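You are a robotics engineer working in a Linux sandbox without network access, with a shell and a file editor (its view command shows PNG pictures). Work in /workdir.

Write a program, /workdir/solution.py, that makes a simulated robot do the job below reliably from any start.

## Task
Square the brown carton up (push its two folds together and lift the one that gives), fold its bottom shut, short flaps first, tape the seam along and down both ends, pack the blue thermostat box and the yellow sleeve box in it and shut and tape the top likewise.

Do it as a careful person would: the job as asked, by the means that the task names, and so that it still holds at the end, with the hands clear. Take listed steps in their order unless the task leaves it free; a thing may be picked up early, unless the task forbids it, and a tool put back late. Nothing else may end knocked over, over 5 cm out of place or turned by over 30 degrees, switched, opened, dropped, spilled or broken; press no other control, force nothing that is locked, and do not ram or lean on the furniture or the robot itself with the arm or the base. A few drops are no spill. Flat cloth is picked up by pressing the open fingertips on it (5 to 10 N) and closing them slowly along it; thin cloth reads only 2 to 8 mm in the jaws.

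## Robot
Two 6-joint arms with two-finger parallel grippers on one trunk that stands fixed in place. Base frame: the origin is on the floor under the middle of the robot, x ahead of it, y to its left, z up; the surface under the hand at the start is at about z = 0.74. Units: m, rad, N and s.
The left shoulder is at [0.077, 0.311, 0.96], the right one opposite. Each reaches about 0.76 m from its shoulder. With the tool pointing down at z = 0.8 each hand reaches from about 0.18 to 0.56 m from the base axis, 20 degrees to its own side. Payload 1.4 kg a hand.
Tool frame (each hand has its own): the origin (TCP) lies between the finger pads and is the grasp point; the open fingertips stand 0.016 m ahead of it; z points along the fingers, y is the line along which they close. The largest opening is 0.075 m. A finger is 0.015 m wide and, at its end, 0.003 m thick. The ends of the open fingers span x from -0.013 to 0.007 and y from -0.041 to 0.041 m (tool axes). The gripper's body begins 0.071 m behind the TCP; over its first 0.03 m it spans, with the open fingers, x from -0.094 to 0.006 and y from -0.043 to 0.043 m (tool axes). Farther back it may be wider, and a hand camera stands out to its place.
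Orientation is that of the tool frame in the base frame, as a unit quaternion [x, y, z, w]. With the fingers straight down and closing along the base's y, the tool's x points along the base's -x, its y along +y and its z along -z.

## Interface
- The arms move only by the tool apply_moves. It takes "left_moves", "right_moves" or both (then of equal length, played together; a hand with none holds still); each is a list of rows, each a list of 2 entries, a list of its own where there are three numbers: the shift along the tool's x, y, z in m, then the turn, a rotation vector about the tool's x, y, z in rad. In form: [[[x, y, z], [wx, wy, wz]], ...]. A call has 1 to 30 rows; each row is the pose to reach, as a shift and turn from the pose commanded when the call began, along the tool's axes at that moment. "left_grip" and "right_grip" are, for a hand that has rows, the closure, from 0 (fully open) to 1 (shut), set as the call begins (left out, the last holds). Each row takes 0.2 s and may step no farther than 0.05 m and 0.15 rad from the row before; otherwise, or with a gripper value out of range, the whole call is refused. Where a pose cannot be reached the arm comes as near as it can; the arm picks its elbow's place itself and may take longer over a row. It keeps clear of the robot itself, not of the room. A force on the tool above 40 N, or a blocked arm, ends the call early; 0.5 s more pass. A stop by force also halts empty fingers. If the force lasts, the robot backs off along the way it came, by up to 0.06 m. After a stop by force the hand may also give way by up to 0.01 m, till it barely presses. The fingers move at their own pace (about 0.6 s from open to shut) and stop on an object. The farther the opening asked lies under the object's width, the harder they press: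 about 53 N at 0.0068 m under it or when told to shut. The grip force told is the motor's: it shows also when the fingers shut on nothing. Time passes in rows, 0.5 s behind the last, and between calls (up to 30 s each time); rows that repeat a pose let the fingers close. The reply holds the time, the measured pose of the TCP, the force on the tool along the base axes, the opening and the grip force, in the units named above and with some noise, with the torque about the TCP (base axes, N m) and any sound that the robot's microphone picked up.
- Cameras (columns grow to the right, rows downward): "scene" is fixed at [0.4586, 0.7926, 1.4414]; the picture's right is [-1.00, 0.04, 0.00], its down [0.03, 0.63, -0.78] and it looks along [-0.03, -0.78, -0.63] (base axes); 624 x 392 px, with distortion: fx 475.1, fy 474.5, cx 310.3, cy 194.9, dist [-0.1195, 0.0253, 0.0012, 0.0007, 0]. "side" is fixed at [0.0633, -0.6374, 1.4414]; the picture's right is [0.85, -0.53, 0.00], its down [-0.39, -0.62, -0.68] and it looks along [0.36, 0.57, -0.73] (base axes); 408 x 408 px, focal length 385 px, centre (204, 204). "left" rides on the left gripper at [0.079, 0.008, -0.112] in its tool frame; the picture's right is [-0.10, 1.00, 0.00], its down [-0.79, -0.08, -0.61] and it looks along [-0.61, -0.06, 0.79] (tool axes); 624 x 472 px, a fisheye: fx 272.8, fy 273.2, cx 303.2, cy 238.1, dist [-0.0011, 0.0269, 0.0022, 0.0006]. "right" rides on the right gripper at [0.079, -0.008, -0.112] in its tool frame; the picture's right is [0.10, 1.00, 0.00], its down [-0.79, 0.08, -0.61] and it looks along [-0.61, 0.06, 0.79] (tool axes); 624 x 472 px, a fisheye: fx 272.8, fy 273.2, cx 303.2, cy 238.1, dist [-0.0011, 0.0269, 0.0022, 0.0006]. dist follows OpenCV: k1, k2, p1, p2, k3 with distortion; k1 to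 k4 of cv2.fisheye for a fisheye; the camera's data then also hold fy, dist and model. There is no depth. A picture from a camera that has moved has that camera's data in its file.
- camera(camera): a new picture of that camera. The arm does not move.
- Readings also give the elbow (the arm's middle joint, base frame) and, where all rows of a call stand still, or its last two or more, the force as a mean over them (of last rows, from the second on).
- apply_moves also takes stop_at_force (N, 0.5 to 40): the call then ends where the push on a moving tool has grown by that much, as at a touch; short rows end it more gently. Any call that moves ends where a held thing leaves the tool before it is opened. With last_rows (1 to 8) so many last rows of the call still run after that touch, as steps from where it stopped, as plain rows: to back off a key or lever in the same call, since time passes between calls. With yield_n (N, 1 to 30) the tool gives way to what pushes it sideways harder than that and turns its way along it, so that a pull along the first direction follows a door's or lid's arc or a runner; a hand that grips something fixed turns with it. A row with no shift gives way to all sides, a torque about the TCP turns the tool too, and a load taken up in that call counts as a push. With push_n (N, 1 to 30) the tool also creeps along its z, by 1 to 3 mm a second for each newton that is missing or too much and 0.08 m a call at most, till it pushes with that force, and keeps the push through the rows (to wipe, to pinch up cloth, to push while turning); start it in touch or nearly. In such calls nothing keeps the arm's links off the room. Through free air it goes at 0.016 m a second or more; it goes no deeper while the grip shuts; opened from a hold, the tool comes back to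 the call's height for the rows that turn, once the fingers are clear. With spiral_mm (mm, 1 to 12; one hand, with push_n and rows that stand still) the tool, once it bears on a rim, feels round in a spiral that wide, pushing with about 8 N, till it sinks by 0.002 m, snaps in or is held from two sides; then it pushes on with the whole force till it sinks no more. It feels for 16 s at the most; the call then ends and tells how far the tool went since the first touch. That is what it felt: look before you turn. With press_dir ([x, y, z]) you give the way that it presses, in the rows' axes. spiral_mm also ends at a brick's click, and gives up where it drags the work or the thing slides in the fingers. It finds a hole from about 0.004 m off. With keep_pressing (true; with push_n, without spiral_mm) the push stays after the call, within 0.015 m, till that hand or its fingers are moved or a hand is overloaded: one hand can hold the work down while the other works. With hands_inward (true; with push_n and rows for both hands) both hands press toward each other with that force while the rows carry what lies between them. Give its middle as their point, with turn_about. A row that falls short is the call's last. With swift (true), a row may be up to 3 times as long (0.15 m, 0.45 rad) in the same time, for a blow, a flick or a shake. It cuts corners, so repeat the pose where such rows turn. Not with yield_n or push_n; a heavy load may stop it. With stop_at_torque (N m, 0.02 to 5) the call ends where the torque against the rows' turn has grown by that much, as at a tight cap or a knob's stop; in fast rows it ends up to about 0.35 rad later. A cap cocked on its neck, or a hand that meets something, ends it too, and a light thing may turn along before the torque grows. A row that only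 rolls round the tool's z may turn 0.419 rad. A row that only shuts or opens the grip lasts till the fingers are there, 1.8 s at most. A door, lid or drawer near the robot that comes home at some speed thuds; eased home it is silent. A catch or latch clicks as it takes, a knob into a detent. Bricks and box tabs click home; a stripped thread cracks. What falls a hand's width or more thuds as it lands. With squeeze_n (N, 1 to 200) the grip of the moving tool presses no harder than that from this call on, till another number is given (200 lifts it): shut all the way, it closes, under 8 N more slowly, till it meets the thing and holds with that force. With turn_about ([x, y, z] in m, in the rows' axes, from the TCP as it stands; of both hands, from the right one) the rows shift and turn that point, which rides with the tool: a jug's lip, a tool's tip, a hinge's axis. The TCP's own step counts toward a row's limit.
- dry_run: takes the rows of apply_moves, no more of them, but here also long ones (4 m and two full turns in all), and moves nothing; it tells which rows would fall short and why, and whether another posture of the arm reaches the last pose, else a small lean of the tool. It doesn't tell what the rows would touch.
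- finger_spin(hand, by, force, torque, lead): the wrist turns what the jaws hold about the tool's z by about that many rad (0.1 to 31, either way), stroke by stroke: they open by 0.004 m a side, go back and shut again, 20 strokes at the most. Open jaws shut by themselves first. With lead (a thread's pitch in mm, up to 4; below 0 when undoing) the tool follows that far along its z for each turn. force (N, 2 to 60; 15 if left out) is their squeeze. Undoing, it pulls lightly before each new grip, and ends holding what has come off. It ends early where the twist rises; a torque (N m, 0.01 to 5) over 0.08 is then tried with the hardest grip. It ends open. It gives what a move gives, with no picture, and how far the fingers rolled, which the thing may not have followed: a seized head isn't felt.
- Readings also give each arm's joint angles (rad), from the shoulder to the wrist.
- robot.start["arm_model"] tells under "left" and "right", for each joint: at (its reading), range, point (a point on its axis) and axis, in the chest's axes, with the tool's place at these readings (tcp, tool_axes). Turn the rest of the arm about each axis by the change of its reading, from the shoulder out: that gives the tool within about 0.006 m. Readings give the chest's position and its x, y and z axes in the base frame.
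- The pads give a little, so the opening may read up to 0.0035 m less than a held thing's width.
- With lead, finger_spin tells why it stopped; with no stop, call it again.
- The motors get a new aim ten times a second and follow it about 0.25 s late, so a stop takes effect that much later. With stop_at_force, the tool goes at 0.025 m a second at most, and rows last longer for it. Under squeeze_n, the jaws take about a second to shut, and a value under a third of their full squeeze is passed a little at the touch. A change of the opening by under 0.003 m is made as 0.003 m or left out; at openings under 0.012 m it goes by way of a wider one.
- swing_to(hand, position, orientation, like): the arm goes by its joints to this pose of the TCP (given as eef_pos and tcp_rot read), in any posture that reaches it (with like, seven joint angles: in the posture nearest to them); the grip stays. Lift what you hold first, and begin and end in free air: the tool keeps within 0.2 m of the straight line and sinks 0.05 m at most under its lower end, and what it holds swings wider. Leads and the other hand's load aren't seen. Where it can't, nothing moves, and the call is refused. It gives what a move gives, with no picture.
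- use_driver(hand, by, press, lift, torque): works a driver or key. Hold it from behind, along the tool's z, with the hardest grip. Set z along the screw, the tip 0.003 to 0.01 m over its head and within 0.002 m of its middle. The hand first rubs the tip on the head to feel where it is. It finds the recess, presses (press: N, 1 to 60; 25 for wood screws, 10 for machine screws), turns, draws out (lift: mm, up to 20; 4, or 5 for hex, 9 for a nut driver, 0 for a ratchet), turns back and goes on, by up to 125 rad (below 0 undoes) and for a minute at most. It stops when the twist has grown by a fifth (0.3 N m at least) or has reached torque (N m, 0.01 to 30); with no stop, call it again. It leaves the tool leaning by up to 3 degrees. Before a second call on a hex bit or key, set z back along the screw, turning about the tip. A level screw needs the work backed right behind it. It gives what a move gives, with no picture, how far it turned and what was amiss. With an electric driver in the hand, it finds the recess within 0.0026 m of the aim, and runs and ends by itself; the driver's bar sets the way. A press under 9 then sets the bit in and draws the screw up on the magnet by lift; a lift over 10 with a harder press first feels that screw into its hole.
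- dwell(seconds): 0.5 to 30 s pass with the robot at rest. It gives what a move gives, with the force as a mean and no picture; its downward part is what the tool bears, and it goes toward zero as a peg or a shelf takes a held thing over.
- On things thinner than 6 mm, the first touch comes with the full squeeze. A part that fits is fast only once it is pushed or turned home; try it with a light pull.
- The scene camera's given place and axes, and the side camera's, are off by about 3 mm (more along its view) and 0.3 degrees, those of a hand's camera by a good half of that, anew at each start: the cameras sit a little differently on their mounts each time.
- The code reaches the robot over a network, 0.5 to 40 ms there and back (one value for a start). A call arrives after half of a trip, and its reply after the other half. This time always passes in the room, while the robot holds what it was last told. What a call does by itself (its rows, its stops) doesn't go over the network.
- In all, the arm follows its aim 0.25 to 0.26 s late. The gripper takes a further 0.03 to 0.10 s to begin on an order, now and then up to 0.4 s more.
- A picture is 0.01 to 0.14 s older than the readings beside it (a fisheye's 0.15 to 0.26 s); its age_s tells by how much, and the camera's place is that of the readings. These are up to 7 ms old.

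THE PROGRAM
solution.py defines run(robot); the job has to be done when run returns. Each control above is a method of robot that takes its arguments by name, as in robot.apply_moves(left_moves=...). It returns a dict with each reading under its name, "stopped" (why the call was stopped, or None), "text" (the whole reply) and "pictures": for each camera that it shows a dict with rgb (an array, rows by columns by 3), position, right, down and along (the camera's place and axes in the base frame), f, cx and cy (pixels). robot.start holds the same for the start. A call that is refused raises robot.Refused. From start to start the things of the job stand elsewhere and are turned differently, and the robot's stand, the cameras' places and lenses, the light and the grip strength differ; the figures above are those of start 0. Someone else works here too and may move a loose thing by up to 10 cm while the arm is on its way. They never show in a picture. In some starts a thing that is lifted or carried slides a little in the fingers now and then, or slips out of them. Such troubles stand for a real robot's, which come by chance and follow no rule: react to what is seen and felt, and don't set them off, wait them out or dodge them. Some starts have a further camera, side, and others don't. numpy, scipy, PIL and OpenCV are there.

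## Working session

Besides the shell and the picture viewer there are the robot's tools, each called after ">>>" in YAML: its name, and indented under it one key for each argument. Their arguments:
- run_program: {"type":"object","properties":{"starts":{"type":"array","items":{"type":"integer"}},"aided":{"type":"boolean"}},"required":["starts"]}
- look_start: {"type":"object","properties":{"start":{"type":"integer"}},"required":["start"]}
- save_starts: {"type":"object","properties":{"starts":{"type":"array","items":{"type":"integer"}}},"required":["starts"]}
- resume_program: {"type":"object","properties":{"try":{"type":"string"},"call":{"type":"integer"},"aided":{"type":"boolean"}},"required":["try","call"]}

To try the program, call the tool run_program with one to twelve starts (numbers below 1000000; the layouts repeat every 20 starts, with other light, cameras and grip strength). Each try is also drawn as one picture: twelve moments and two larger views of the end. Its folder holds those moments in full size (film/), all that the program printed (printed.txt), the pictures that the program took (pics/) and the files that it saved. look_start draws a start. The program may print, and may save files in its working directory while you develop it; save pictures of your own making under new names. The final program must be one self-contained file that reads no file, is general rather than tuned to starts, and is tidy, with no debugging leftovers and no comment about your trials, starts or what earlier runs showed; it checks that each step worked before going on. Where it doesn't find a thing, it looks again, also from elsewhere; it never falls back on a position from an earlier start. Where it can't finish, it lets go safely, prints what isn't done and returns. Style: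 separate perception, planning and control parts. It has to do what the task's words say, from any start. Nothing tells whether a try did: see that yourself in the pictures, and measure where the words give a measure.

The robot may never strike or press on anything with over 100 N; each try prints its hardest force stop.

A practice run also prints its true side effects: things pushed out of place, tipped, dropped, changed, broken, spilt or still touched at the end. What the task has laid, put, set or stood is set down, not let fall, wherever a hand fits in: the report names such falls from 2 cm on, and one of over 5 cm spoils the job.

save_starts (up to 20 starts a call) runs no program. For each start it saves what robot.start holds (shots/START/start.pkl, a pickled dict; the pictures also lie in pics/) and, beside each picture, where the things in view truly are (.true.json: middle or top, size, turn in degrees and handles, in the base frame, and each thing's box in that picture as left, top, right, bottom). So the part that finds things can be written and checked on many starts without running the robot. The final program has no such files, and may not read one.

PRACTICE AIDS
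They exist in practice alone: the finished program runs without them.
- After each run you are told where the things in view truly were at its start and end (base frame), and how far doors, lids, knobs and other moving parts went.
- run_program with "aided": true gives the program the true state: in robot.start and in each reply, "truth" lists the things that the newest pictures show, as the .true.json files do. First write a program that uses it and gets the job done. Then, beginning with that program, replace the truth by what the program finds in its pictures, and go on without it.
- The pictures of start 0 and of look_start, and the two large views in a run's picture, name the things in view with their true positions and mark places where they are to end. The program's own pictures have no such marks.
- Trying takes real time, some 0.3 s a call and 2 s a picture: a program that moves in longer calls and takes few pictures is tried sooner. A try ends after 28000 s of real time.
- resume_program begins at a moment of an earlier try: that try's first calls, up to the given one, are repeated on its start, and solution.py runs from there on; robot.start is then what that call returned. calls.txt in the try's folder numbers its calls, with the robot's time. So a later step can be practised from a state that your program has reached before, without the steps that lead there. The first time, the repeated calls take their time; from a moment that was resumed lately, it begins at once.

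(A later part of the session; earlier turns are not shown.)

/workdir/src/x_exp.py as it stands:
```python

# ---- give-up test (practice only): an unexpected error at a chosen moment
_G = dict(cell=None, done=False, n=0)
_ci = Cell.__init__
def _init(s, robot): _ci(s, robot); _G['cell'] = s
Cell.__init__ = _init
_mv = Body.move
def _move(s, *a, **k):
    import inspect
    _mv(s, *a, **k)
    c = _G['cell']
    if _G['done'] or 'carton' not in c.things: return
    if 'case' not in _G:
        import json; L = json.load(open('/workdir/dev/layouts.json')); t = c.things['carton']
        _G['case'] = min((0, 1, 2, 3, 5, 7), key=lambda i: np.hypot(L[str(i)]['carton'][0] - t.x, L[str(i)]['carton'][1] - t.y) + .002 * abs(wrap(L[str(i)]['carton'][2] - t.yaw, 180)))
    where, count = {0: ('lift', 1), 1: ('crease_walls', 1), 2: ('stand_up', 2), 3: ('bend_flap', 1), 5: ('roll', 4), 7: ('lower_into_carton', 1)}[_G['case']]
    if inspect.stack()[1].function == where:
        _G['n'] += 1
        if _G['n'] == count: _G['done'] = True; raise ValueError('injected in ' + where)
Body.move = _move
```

>>> run_program:
  starts: [2040,2041,2042,2043,2045,2047]
  aided: true

```text
start 2040: the program ran to its end; ended at 124 s after 70 calls; force stops 0; side effects: none; picture: runs/095_start2040/film.png
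truly, at the start (base frame, m): brown carton middle [0.388, -0.127, 0.742], turned -91.0 degrees; blue thermostat box middle [0.464, 0.097, 0.76], turned -64.0 degrees; brown carton inside top [0.344, -0.127, 0.818], turned -91.0 degrees; yellow sleeve box middle [0.576, 0.274, 0.76], turned 14.0 degrees; brown carton left wall middle [0.389, -0.097, 0.748], turned to 2.0 degrees (shut 90.0, open 0.0); brown carton front bottom flap middle [0.3, -0.126, 0.742], turned to 0.0 degrees (shut 90.0, open 0.0); brown carton left bottom flap middle [0.304, -0.096, 0.748], turned to 0.0 degrees (shut 90.0, open 0.0); brown carton back wall middle [0.387, -0.277, 0.751], turned to 178.0 degrees (shut 90.0, open 0.0); brown carton back bottom flap middle [0.298, -0.276, 0.751], turned to 0.0 degrees (shut 90.0, open 0.0); brown carton left top flap middle [0.474, -0.098, 0.748], turned to 0.0 degrees (shut 90.0, open 0.0); brown carton front top flap middle [0.477, -0.128, 0.742], turned to 0.0 degrees (shut 90.0, open 0.0); brown carton back top flap middle [0.476, -0.278, 0.751], turned to 0.0 degrees (shut 90.0, open 0.0); leaflet middle [0.754, -0.216, 0.873], turned -107.0 degrees
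truly, at the end (base frame, m): brown carton middle [0.388, -0.127, 0.742], turned -91.0 degrees; blue thermostat box middle [0.464, 0.097, 0.76], turned -64.0 degrees; brown carton inside top [0.344, -0.127, 0.818], turned -91.0 degrees; yellow sleeve box middle [0.575, 0.272, 0.76], turned 14.0 degrees; brown carton back bottom flap middle [0.298, -0.276, 0.751], turned to 0.0 degrees (shut 90.0, open 0.0); brown carton back wall middle [0.387, -0.277, 0.751], turned to 178.0 degrees (shut 90.0, open 0.0); red tape gun middle [0.499, -0.582, 0.769], turned 24.0 degrees; brown carton back top flap middle [0.476, -0.278, 0.751], turned to 0.0 degrees (shut 90.0, open 0.0); brown carton front bottom flap middle [0.3, -0.126, 0.742], turned to 0.0 degrees (shut 90.0, open 0.0)
truly, parts that move: brown carton left wall turns from 90 (shut) to 0 (open) degrees: 2 at the start, 2 to 2 on the way, 2 at the end; brown carton front bottom flap turns from 90 (shut) to 0 (open) degrees: 0 at the start, 0 to 0 on the way, 0 at the end; brown carton left bottom flap turns from 90 (shut) to 0 (open) degrees: 0 at the start, 0 to 0 on the way, 0 at the end; brown carton back wall turns from 90 (shut) to 0 (open) degrees: 178 at the start, 178 to 178 on the way, 178 at the end; brown carton back bottom flap turns from 90 (shut) to 0 (open) degrees: 0 at the start, 0 to 0 on the way, 0 at the end; brown carton left top flap turns from 90 (shut) to 0 (open) degrees: 0 at the start, 0 to 0 on the way, 0 at the end; brown carton front top flap turns from 90 (shut) to 0 (open) degrees: 0 at the start, 0 to 0 on the way, 0 at the end; brown carton back top flap turns from 90 (shut) to 0 (open) degrees: 0 at the start, 0 to 0 on the way, 0 at the end
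failed in clear_the_table ValueError('injected in lift')

start 2041: the program ran to its end; ended at 183 s after 124 calls; force stops 0; side effects: none; picture: runs/095_start2041/film.png
truly, at the start (base frame, m): brown carton middle [0.388, -0.181, 0.742], turned -112.0 degrees; blue thermostat box middle [0.28, 0.009, 0.76], turned 9.0 degrees; brown carton inside top [0.347, -0.165, 0.818], turned -112.0 degrees; yellow sleeve box middle [0.542, 0.053, 0.76], turned -23.0 degrees; brown carton back bottom flap middle [0.25, -0.288, 0.751], turned to 0.0 degrees (shut 90.0, open 0.0); brown carton back wall middle [0.333, -0.32, 0.751], turned to 178.0 degrees (shut 90.0, open 0.0); brown carton right bottom flap middle [0.243, -0.317, 0.744], turned to -0.0 degrees (shut 90.0, open 0.0); brown carton front bottom flap middle [0.306, -0.148, 0.742], turned to 0.0 degrees (shut 90.0, open 0.0); brown carton right wall middle [0.322, -0.349, 0.744], turned to 2.0 degrees (shut 90.0, open 0.0); brown carton left bottom flap middle [0.32, -0.122, 0.748], turned to 0.0 degrees (shut 90.0, open 0.0); brown carton left wall middle [0.399, -0.153, 0.748], turned to 2.0 degrees (shut 90.0, open 0.0); brown carton back top flap middle [0.415, -0.353, 0.751], turned to 0.0 degrees (shut 90.0, open 0.0); brown carton front top flap middle [0.471, -0.214, 0.742], turned to 0.0 degrees (shut 90.0, open 0.0); brown carton left top flap middle [0.478, -0.184, 0.748], turned to 0.0 degrees (shut 90.0, open 0.0); leaflet middle [0.713, -0.307, 0.873], turned -95.0 degrees
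truly, at the end (base frame, m): brown carton middle [0.449, -0.033, 0.742], turned -108.0 degrees; blue thermostat box middle [0.336, 0.203, 0.76], turned 1.0 degrees; brown carton inside top [0.407, -0.019, 0.818], turned -108.0 degrees; yellow sleeve box middle [0.493, 0.203, 0.76], turned 0.0 degrees; red tape gun middle [0.436, -0.62, 0.769], turned -1.0 degrees; brown carton right wall middle [0.403, -0.178, 0.802], turned to 52.1 degrees (shut 90.0, open 0.0); brown carton right bottom flap middle [0.322, -0.152, 0.802], turned to 0.0 degrees (shut 90.0, open 0.0); brown carton right top flap middle [0.483, -0.204, 0.802], turned to 0.0 degrees (shut 90.0, open 0.0); brown carton back wall middle [0.421, -0.121, 0.864], turned to 127.9 degrees (shut 90.0, open 0.0); brown carton back bottom flap middle [0.337, -0.093, 0.864], turned to 0.1 degrees (shut 90.0, open 0.0); brown carton back top flap middle [0.506, -0.148, 0.864], turned to 0.0 degrees (shut 90.0, open 0.0)
truly, parts that move: brown carton back bottom flap turns from 90 (shut) to 0 (open) degrees: 0 at the start, 0 to 0.1 on the way, 0.1 at the end; brown carton back wall turns from 90 (shut) to 0 (open) degrees: 178 at the start, 72 to 178 on the way, 127.9 at the end; brown carton right bottom flap turns from 90 (shut) to 0 (open) degrees: -0 at the start, -0 to -0 on the way, 0 at the end; brown carton front bottom flap turns from 90 (shut) to 0 (open) degrees: 0 at the start, 0 to 0.6 on the way, 0.6 at the end; brown carton right wall turns from 90 (shut) to 0 (open) degrees: 2 at the start, 2 to 108 on the way, 52.1 at the end; brown carton left bottom flap turns from 90 (shut) to 0 (open) degrees: 0 at the start, 0 to 0 on the way, 0 at the end; brown carton left wall turns from 90 (shut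) to 0 (open) degrees: 2 at the start, 2 to 108 on the way, 52.1 at the end; brown carton back top flap turns from 90 (shut) to 0 (open) degrees: 0 at the start, 0 to 0 on the way, 0 at the end
failed in square_up ValueError('injected in crease_walls')

start 2042: the program ran to its end; ended at 275 s after 164 calls; force stops 0; side effects: none; picture: runs/095_start2042/film.png
truly, at the start (base frame, m): brown carton middle [0.476, -0.274, 0.742], turned -94.0 degrees; blue thermostat box middle [0.399, -0.067, 0.76], turned 34.0 degrees; brown carton inside top [0.432, -0.271, 0.818], turned -94.0 degrees; yellow sleeve box middle [0.58, 0.017, 0.76], turned 80.0 degrees; brown carton left bottom flap middle [0.393, -0.239, 0.748], turned to 0.0 degrees (shut 90.0, open 0.0); brown carton front bottom flap middle [0.387, -0.268, 0.742], turned to 0.0 degrees (shut 90.0, open 0.0); brown carton left wall middle [0.478, -0.244, 0.748], turned to 2.0 degrees (shut 90.0, open 0.0); brown carton back bottom flap middle [0.378, -0.418, 0.751], turned to 0.0 degrees (shut 90.0, open 0.0); brown carton right bottom flap middle [0.38, -0.448, 0.744], turned to -0.0 degrees (shut 90.0, open 0.0); brown carton back wall middle [0.466, -0.424, 0.751], turned to 178.0 degrees (shut 90.0, open 0.0); brown carton left top flap middle [0.563, -0.249, 0.748], turned to 0.0 degrees (shut 90.0, open 0.0); brown carton front top flap middle [0.565, -0.28, 0.742], turned to 0.0 degrees (shut 90.0, open 0.0); brown carton back top flap middle [0.555, -0.429, 0.751], turned to 0.0 degrees (shut 90.0, open 0.0)
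truly, at the end (base frame, m): brown carton middle [0.286, -0.029, 0.866], turned -79.0 degrees; blue thermostat box middle [0.336, 0.206, 0.76], turned 0.0 degrees; brown carton inside top [0.361, -0.015, 0.911], turned -79.0 degrees; yellow sleeve box middle [0.494, 0.205, 0.76], turned 0.0 degrees; brown carton right bottom flap middle [0.38, -0.15, 0.951], turned to -1.4 degrees (shut 90.0, open 0.0); brown carton right wall middle [0.381, -0.149, 0.866], turned to 67.2 degrees (shut 90.0, open 0.0); red tape gun middle [0.491, -0.677, 0.769], turned 15.0 degrees; brown carton right top flap middle [0.381, -0.149, 0.782], turned to 1.2 degrees (shut 90.0, open 0.0); brown carton left bottom flap middle [0.342, 0.06, 0.951], turned to 0.0 degrees (shut 90.0, open 0.0); brown carton left wall middle [0.342, 0.06, 0.866], turned to 67.2 degrees (shut 90.0, open 0.0); brown carton front bottom flap middle [0.286, -0.029, 0.955], turned to 0.3 degrees (shut 90.0, open 0.0); brown carton back bottom flap middle [0.436, -0.06, 0.955], turned to 1.0 degrees (shut 90.0, open 0.0)
truly, parts that move: brown carton left bottom flap turns from 90 (shut) to 0 (open) degrees: 0 at the start, 0 to 0 on the way, 0 at the end; brown carton front bottom flap turns from 90 (shut) to 0 (open) degrees: 0 at the start, 0 to 0.3 on the way, 0.3 at the end; brown carton left wall turns from 90 (shut) to 0 (open) degrees: 2 at the start, 2 to 132.3 on the way, 67.2 at the end; brown carton back bottom flap turns from 90 (shut) to 0 (open) degrees: 0 at the start, -23.2 to 11.2 on the way, 1 at the end; brown carton right bottom flap turns from 90 (shut) to 0 (open) degrees: -0 at the start, -1.7 to -0 on the way, -1.4 at the end; brown carton back wall turns from 90 (shut) to 0 (open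) degrees: 178 at the start, 47.7 to 178 on the way, 112.8 at the end; brown carton left top flap turns from 90 (shut) to 0 (open) degrees: 0 at the start, -1.3 to 0.2 on the way, -1.3 at the end; brown carton front top flap turns from 90 (shut) to 0 (open) degrees: 0 at the start, 0 to 11.7 on the way, 1.8 at the end
failed in stand_bottom_up ValueError('injected in stand_up')

start 2043: the program ran to its end; ended at 322 s after 197 calls; force stops 0; side effects: none; picture: runs/095_start2043/film.png
truly, at the start (base frame, m): brown carton middle [0.402, -0.27, 0.742], turned -87.0 degrees; blue thermostat box middle [0.558, -0.058, 0.76], turned -14.0 degrees; brown carton inside top [0.358, -0.273, 0.818], turned -87.0 degrees; yellow sleeve box middle [0.393, -0.032, 0.76], turned 112.0 degrees; brown carton left bottom flap middle [0.316, -0.245, 0.748], turned to 0.0 degrees (shut 90.0, open 0.0); brown carton front bottom flap middle [0.314, -0.275, 0.742], turned to 0.0 degrees (shut 90.0, open 0.0); brown carton left wall middle [0.401, -0.24, 0.748], turned to 2.0 degrees (shut 90.0, open 0.0); brown carton back bottom flap middle [0.322, -0.425, 0.751], turned to 0.0 degrees (shut 90.0, open 0.0); brown carton left top flap middle [0.486, -0.235, 0.748], turned to 0.0 degrees (shut 90.0, open 0.0); brown carton back wall middle [0.411, -0.42, 0.751], turned to 178.0 degrees (shut 90.0, open 0.0); brown carton right bottom flap middle [0.328, -0.455, 0.744], turned to -0.0 degrees (shut 90.0, open 0.0); brown carton front top flap middle [0.491, -0.265, 0.742], turned to 0.0 degrees (shut 90.0, open 0.0); brown carton right wall middle [0.413, -0.45, 0.744], turned to 2.0 degrees (shut 90.0, open 0.0); brown carton back top flap middle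 [0.5, -0.415, 0.751], turned to 0.0 degrees (shut 90.0, open 0.0); brown carton right top flap middle [0.498, -0.445, 0.744], turned to -0.0 degrees (shut 90.0, open 0.0)
truly, at the end (base frame, m): brown carton middle [0.294, -0.091, 0.866], turned -84.0 degrees; blue thermostat box middle [0.489, 0.201, 0.76], turned 0.0 degrees; brown carton inside top [0.37, -0.083, 0.911], turned -84.0 degrees; yellow sleeve box middle [0.336, 0.201, 0.76], turned -180.0 degrees; brown carton right wall middle [0.382, -0.191, 0.866], turned to 88.6 degrees (shut 90.0, open 0.0); brown carton right bottom flap middle [0.379, -0.154, 0.924], turned to 73.8 degrees (shut 90.0, open 0.0); brown carton right top flap middle [0.382, -0.19, 0.782], turned to 1.0 degrees (shut 90.0, open 0.0); brown carton front bottom flap middle [0.303, -0.09, 0.954], turned to 14.4 degrees (shut 90.0, open 0.0); red tape gun middle [0.501, -0.716, 0.769], turned -1.0 degrees; brown carton back bottom flap middle [0.448, -0.078, 0.955], turned to -1.7 degrees (shut 90.0, open 0.0); brown carton front top flap middle [0.294, -0.091, 0.778], turned to 0.8 degrees (shut 90.0, open 0.0)
truly, parts that move: brown carton left bottom flap turns from 90 (shut) to 0 (open) degrees: 0 at the start, 0 to 107.1 on the way, 84.1 at the end; brown carton front bottom flap turns from 90 (shut) to 0 (open) degrees: 0 at the start, -1.5 to 35.7 on the way, 14.4 at the end; brown carton left wall turns from 90 (shut) to 0 (open) degrees: 2 at the start, 2 to 131.7 on the way, 88.6 at the end; brown carton back bottom flap turns from 90 (shut) to 0 (open) degrees: 0 at the start, -22.5 to 11.1 on the way, -1.7 at the end; brown carton left top flap turns from 90 (shut) to 0 (open) degrees: 0 at the start, -1.4 to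 0 on the way, -1.3 at the end; brown carton back wall turns from 90 (shut) to 0 (open) degrees: 178 at the start, 48.3 to 178 on the way, 91.4 at the end; brown carton right bottom flap turns from 90 (shut) to 0 (open) degrees: -0 at the start, -1.7 to 102.4 on the way, 73.8 at the end; brown carton front top flap turns from 90 (shut) to 0 (open) degrees: 0 at the start, 0 to 11.4 on the way, 0.8 at the end
failed in fold_flaps ValueError('injected in bend_flap')

start 2045: the program ran to its end; ended at 409 s after 249 calls; force stops 0; side effects: none; picture: runs/095_start2045/film.png
truly, at the start (base frame, m): brown carton middle [0.305, -0.254, 0.742], turned -86.0 degrees; blue thermostat box middle [0.45, -0.064, 0.76], turned 109.0 degrees; brown carton inside top [0.261, -0.257, 0.818], turned -86.0 degrees; yellow sleeve box middle [0.444, 0.124, 0.76], turned 3.0 degrees; brown carton left wall middle [0.303, -0.224, 0.748], turned to 2.0 degrees (shut 90.0, open 0.0); brown carton left bottom flap middle [0.218, -0.23, 0.748], turned to 0.0 degrees (shut 90.0, open 0.0); brown carton left top flap middle [0.388, -0.217, 0.748], turned to 0.0 degrees (shut 90.0, open 0.0); brown carton front bottom flap middle [0.217, -0.26, 0.742], turned to 0.0 degrees (shut 90.0, open 0.0); brown carton front top flap middle [0.394, -0.247, 0.742], turned to 0.0 degrees (shut 90.0, open 0.0); brown carton back wall middle [0.316, -0.403, 0.751], turned to 178.0 degrees (shut 90.0, open 0.0); brown carton back bottom flap middle [0.228, -0.41, 0.751], turned to 0.0 degrees (shut 90.0, open 0.0); brown carton back top flap middle [0.405, -0.397, 0.751], turned to 0.0 degrees (shut 90.0, open 0.0); brown carton right wall middle [0.318, -0.433, 0.744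], turned to 2.0 degrees (shut 90.0, open 0.0); brown carton right bottom flap middle [0.234, -0.439, 0.744], turned to -0.0 degrees (shut 90.0, open 0.0); leaflet middle [0.653, -0.277, 0.873], turned -96.0 degrees
truly, at the end (base frame, m): brown carton middle [0.333, -0.148, 0.866], turned -52.0 degrees; blue thermostat box middle [0.336, 0.205, 0.76], turned 180.0 degrees; brown carton inside top [0.393, -0.101, 0.911], turned -52.0 degrees; yellow sleeve box middle [0.5, 0.205, 0.76], turned 1.0 degrees; red tape gun middle [0.373, -0.631, 0.769], turned 21.0 degrees; brown carton right bottom flap middle [0.436, -0.155, 0.913], turned to 90.0 degrees (shut 90.0, open 0.0); brown carton front bottom flap middle [0.363, -0.124, 0.917], turned to 90.3 degrees (shut 90.0, open 0.0); brown carton right wall middle [0.459, -0.186, 0.866], turned to 89.6 degrees (shut 90.0, open 0.0); brown carton front top flap middle [0.333, -0.147, 0.778], turned to 1.1 degrees (shut 90.0, open 0.0); brown carton right top flap middle [0.458, -0.185, 0.782], turned to 1.2 degrees (shut 90.0, open 0.0); brown carton back bottom flap middle [0.425, -0.078, 0.917], turned to 90.3 degrees (shut 90.0, open 0.0); brown carton left bottom flap middle [0.352, -0.047, 0.913], turned to 90.0 degrees (shut 90.0, open 0.0)
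truly, parts that move: brown carton left wall turns from 90 (shut) to 0 (open) degrees: 2 at the start, 2 to 131.7 on the way, 89.6 at the end; brown carton left bottom flap turns from 90 (shut) to 0 (open) degrees: 0 at the start, 0 to 103 on the way, 90 at the end; brown carton left top flap turns from 90 (shut) to 0 (open) degrees: 0 at the start, -1.2 to 0.5 on the way, -1.1 at the end; brown carton front bottom flap turns from 90 (shut) to 0 (open) degrees: 0 at the start, -0.4 to 90.3 on the way, 90.3 at the end; brown carton front top flap turns from 90 (shut) to 0 (open) degrees: 0 at the start, -0.1 to 4.5 on the way, 1.1 at the end; brown carton back wall turns from 90 (shut) to 0 (open) degrees: 178 at the start, 48.3 to 178 on the way, 90.4 at the end; brown carton back bottom flap turns from 90 (shut) to 0 (open) degrees: 0 at the start, -22.4 to 90.3 on the way, 90.3 at the end; brown carton back top flap turns from 90 (shut) to 0 (open) degrees: 0 at the start, -0.5 to 6.4 on the way, 1.1 at the end
failed in tape_seam ValueError('injected in roll')

start 2047: the program ran to its end; ended at 644 s after 364 calls; force stops 0; side effects: none; picture: runs/095_start2047/film.png
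truly, at the start (base frame, m): brown carton middle [0.381, -0.248, 0.742], turned -60.0 degrees; blue thermostat box middle [0.63, -0.067, 0.76], turned -34.0 degrees; brown carton inside top [0.342, -0.271, 0.818], turned -60.0 degrees; yellow sleeve box middle [0.441, -0.027, 0.76], turned 6.0 degrees; brown carton left bottom flap middle [0.292, -0.265, 0.748], turned to 0.0 degrees (shut 90.0, open 0.0); brown carton front bottom flap middle [0.304, -0.293, 0.742], turned to 0.0 degrees (shut 90.0, open 0.0); brown carton back bottom flap middle [0.379, -0.423, 0.751], turned to 0.0 degrees (shut 90.0, open 0.0); brown carton left wall middle [0.365, -0.222, 0.748], turned to 2.0 degrees (shut 90.0, open 0.0); brown carton back wall middle [0.456, -0.378, 0.751], turned to 178.0 degrees (shut 90.0, open 0.0); brown carton left top flap middle [0.439, -0.18, 0.748], turned to 0.0 degrees (shut 90.0, open 0.0); brown carton front top flap middle [0.457, -0.204, 0.742], turned to 0.0 degrees (shut 90.0, open 0.0); brown carton back top flap middle [0.533, -0.334, 0.751], turned to 0.0 degrees (shut 90.0, open 0.0)
truly, at the end (base frame, m): brown carton middle [0.436, 0.023, 0.792], turned -70.0 degrees; blue thermostat box middle [0.335, 0.206, 0.76], turned 0.0 degrees; brown carton inside top [0.364, -0.003, 0.748], turned -70.0 degrees; yellow sleeve box middle [0.493, 0.207, 0.76], turned 0.0 degrees; red tape gun middle [0.511, -0.667, 0.769], turned 20.0 degrees; brown carton left top flap middle [0.326, 0.097, 0.877], turned to -1.3 degrees (shut 90.0, open 0.0); brown carton right top flap middle [0.401, -0.103, 0.877], turned to 1.0 degrees (shut 90.0, open 0.0); brown carton left wall middle [0.327, 0.096, 0.792], turned to 89.6 degrees (shut 90.0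, open 0.0); brown carton right wall middle [0.401, -0.104, 0.792], turned to 89.6 degrees (shut 90.0, open 0.0)
truly, parts that move: brown carton left bottom flap turns from 90 (shut) to 0 (open) degrees: 0 at the start, 0 to 101 on the way, 89.9 at the end; brown carton front bottom flap turns from 90 (shut) to 0 (open) degrees: 0 at the start, -1.5 to 90.3 on the way, 90.2 at the end; brown carton back bottom flap turns from 90 (shut) to 0 (open) degrees: 0 at the start, -23.8 to 90.3 on the way, 90.2 at the end; brown carton left wall turns from 90 (shut) to 0 (open) degrees: 2 at the start, 2 to 131.5 on the way, 89.6 at the end; brown carton back wall turns from 90 (shut) to 0 (open) degrees: 178 at the start, 48.5 to 178 on the way, 90.4 at the end; brown carton left top flap turns from 90 (shut) to 0 (open) degrees: 0 at the start, -1.4 to 0 on the way, -1.3 at the end; brown carton front top flap turns from 90 (shut) to 0 (open) degrees: 0 at the start, -0.3 to 4.6 on the way, -0.3 at the end; brown carton back top flap turns from 90 (shut) to 0 (open) degrees: 0 at the start, -0.2 to 7 on the way, 1.3 at the end
failed in pack ValueError('injected in lower_into_carton')
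```

```bash
cd /workdir && rm -f src/x_exp.py && ls src dev && cat dev/final.sh && dev/final.sh && wc -l solution.py && awk 'length>100' solution.py | head && python3 -c "import ast;ast.parse(open('solution.py').read())" && diff <(cat final_093.py) solution.py
```

```text
dev:
build.sh
calfit.py
cam.py
camfits.pkl
cl
col.py
crop.sh
ctl.py
ed.py
ends
exp1.py
exp10.py
exp11.py
exp12.py
exp13.py
exp14.py
exp15.py
exp16.py
exp17.py
exp18.py
exp19.py
exp2.py
exp20.py
exp21.py
exp22.py
exp23.py
exp24.py
exp25.py
exp3.py
exp4.py
exp5.py
exp5b.py
exp6.py
exp7.py
exp8.py
exp9.py
fake.py
final.sh
fl
giveup.py
gun.py
inject.py
inject_drag.py
ins
kin.py
layouts.json
lg
lg.sh
lib.py
lq
mk.sh
mock.py
mock2.py
mock3.py
mock_extra.py
mont.py
move_defs.py
old_t_cal.py
opt_tape.py
probe_open.py
pv
py
rec.py
show.sh
sm
sol.py
sp
sq.py
t.py
tp

src:
a_geom.py
b_things.py
c_see.py
d_plan.py
e_ways.py
f_control.py
g_steps.py
h_carton.py
i_flaps.py
j_tape.py
y_run.py
z_dev.py
#!/bin/bash
# final build: no harness, no #dev lines
cd /workdir; cat $(ls src/[a-y]_*.py | grep -v x_exp) | grep -v '#dev$' > solution.py; python3 -m py_compile solution.py; grep -nE '\b(log|tell|log_fit|tell_gun|_D)\(' solution.py | grep -v np.log; wc -l solution.py
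2895 solution.py
2895 solution.py
388c388
< BOXES = {"yellow sleeve box": "yellow", "blue thermostat box": "blue"}
---
> BOXES = {"blue thermostat box": "blue", "yellow sleeve box": "yellow"}
2157c2157,2158
<     """Checks that the hand still holds its thing, and measures how it sits in the fingers."""
---
>     """Checks that the hand still holds its thing, and measures how it sits in the fingers.
>     Returns whether that is about as it was taken."""
2164c2165,2166
<     if fit.quality > 0.5:
---
>     steady = fit.quality > 0.68 and abs(fit.thing.pitch - held.pitch) < 13
>     if steady:
2165a2168,2174
>     return steady
> 
> 
> def held_steady(cell, hand):
>     """The thing in the hand. One that has slid far has to be put down and taken anew."""
>     if not feel_and_look(cell, hand):
>         raise Trouble(f"the {cell.held[hand].name} has slid in the fingers")
2182c2191,2192
<     pose = place @ feel_and_look(cell, hand).base.inv()
---
>     feel_and_look(cell, hand)
>     pose = place @ cell.held[hand].base.inv()
2632c2642
<     held = feel_and_look(cell, "right")
---
>     held = held_steady(cell, "right")
2727c2737
<     lowest = feel_and_look(cell, "left").blocks()[0].corners()[:, 2].max()
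---
>     lowest = held_steady(cell, "left").blocks()[0].corners()[:, 2].max()
2758,2761c2768,2770
<     """Packs the nearer box first, so that none is carried over the other."""
<     boxes = [cell.things[name] for name in BOXES if name not in cell.packed]
<     for box in sorted(boxes, key=lambda box: (box.z == 0, box.x)):
<         pack_box(cell, box.name)
---
>     for name in BOXES:
>         if name not in cell.packed:
>             pack_box(cell, name)
```

```bash
cd /workdir && cp solution.py final_096.py && grep -nE "open\(|pickle|truth|imwrite|np\.save|np\.load|json" solution.py | head; grep -n "print(" solution.py; grep -n "^import\|^from" solution.py; md5sum solution.py
```

```text
2894:        print(f"Stopped: {error}. Not done: {', '.join(to_do)}.")
6:import re
7:from collections import namedtuple
8:from contextlib import suppress
9:from itertools import product
11:import cv2
12:import numpy as np
13:from scipy.optimize import least_squares
14:from scipy.spatial.transform import Rotation
240b83495f4885fa9a64db0238046bc7  solution.py
```

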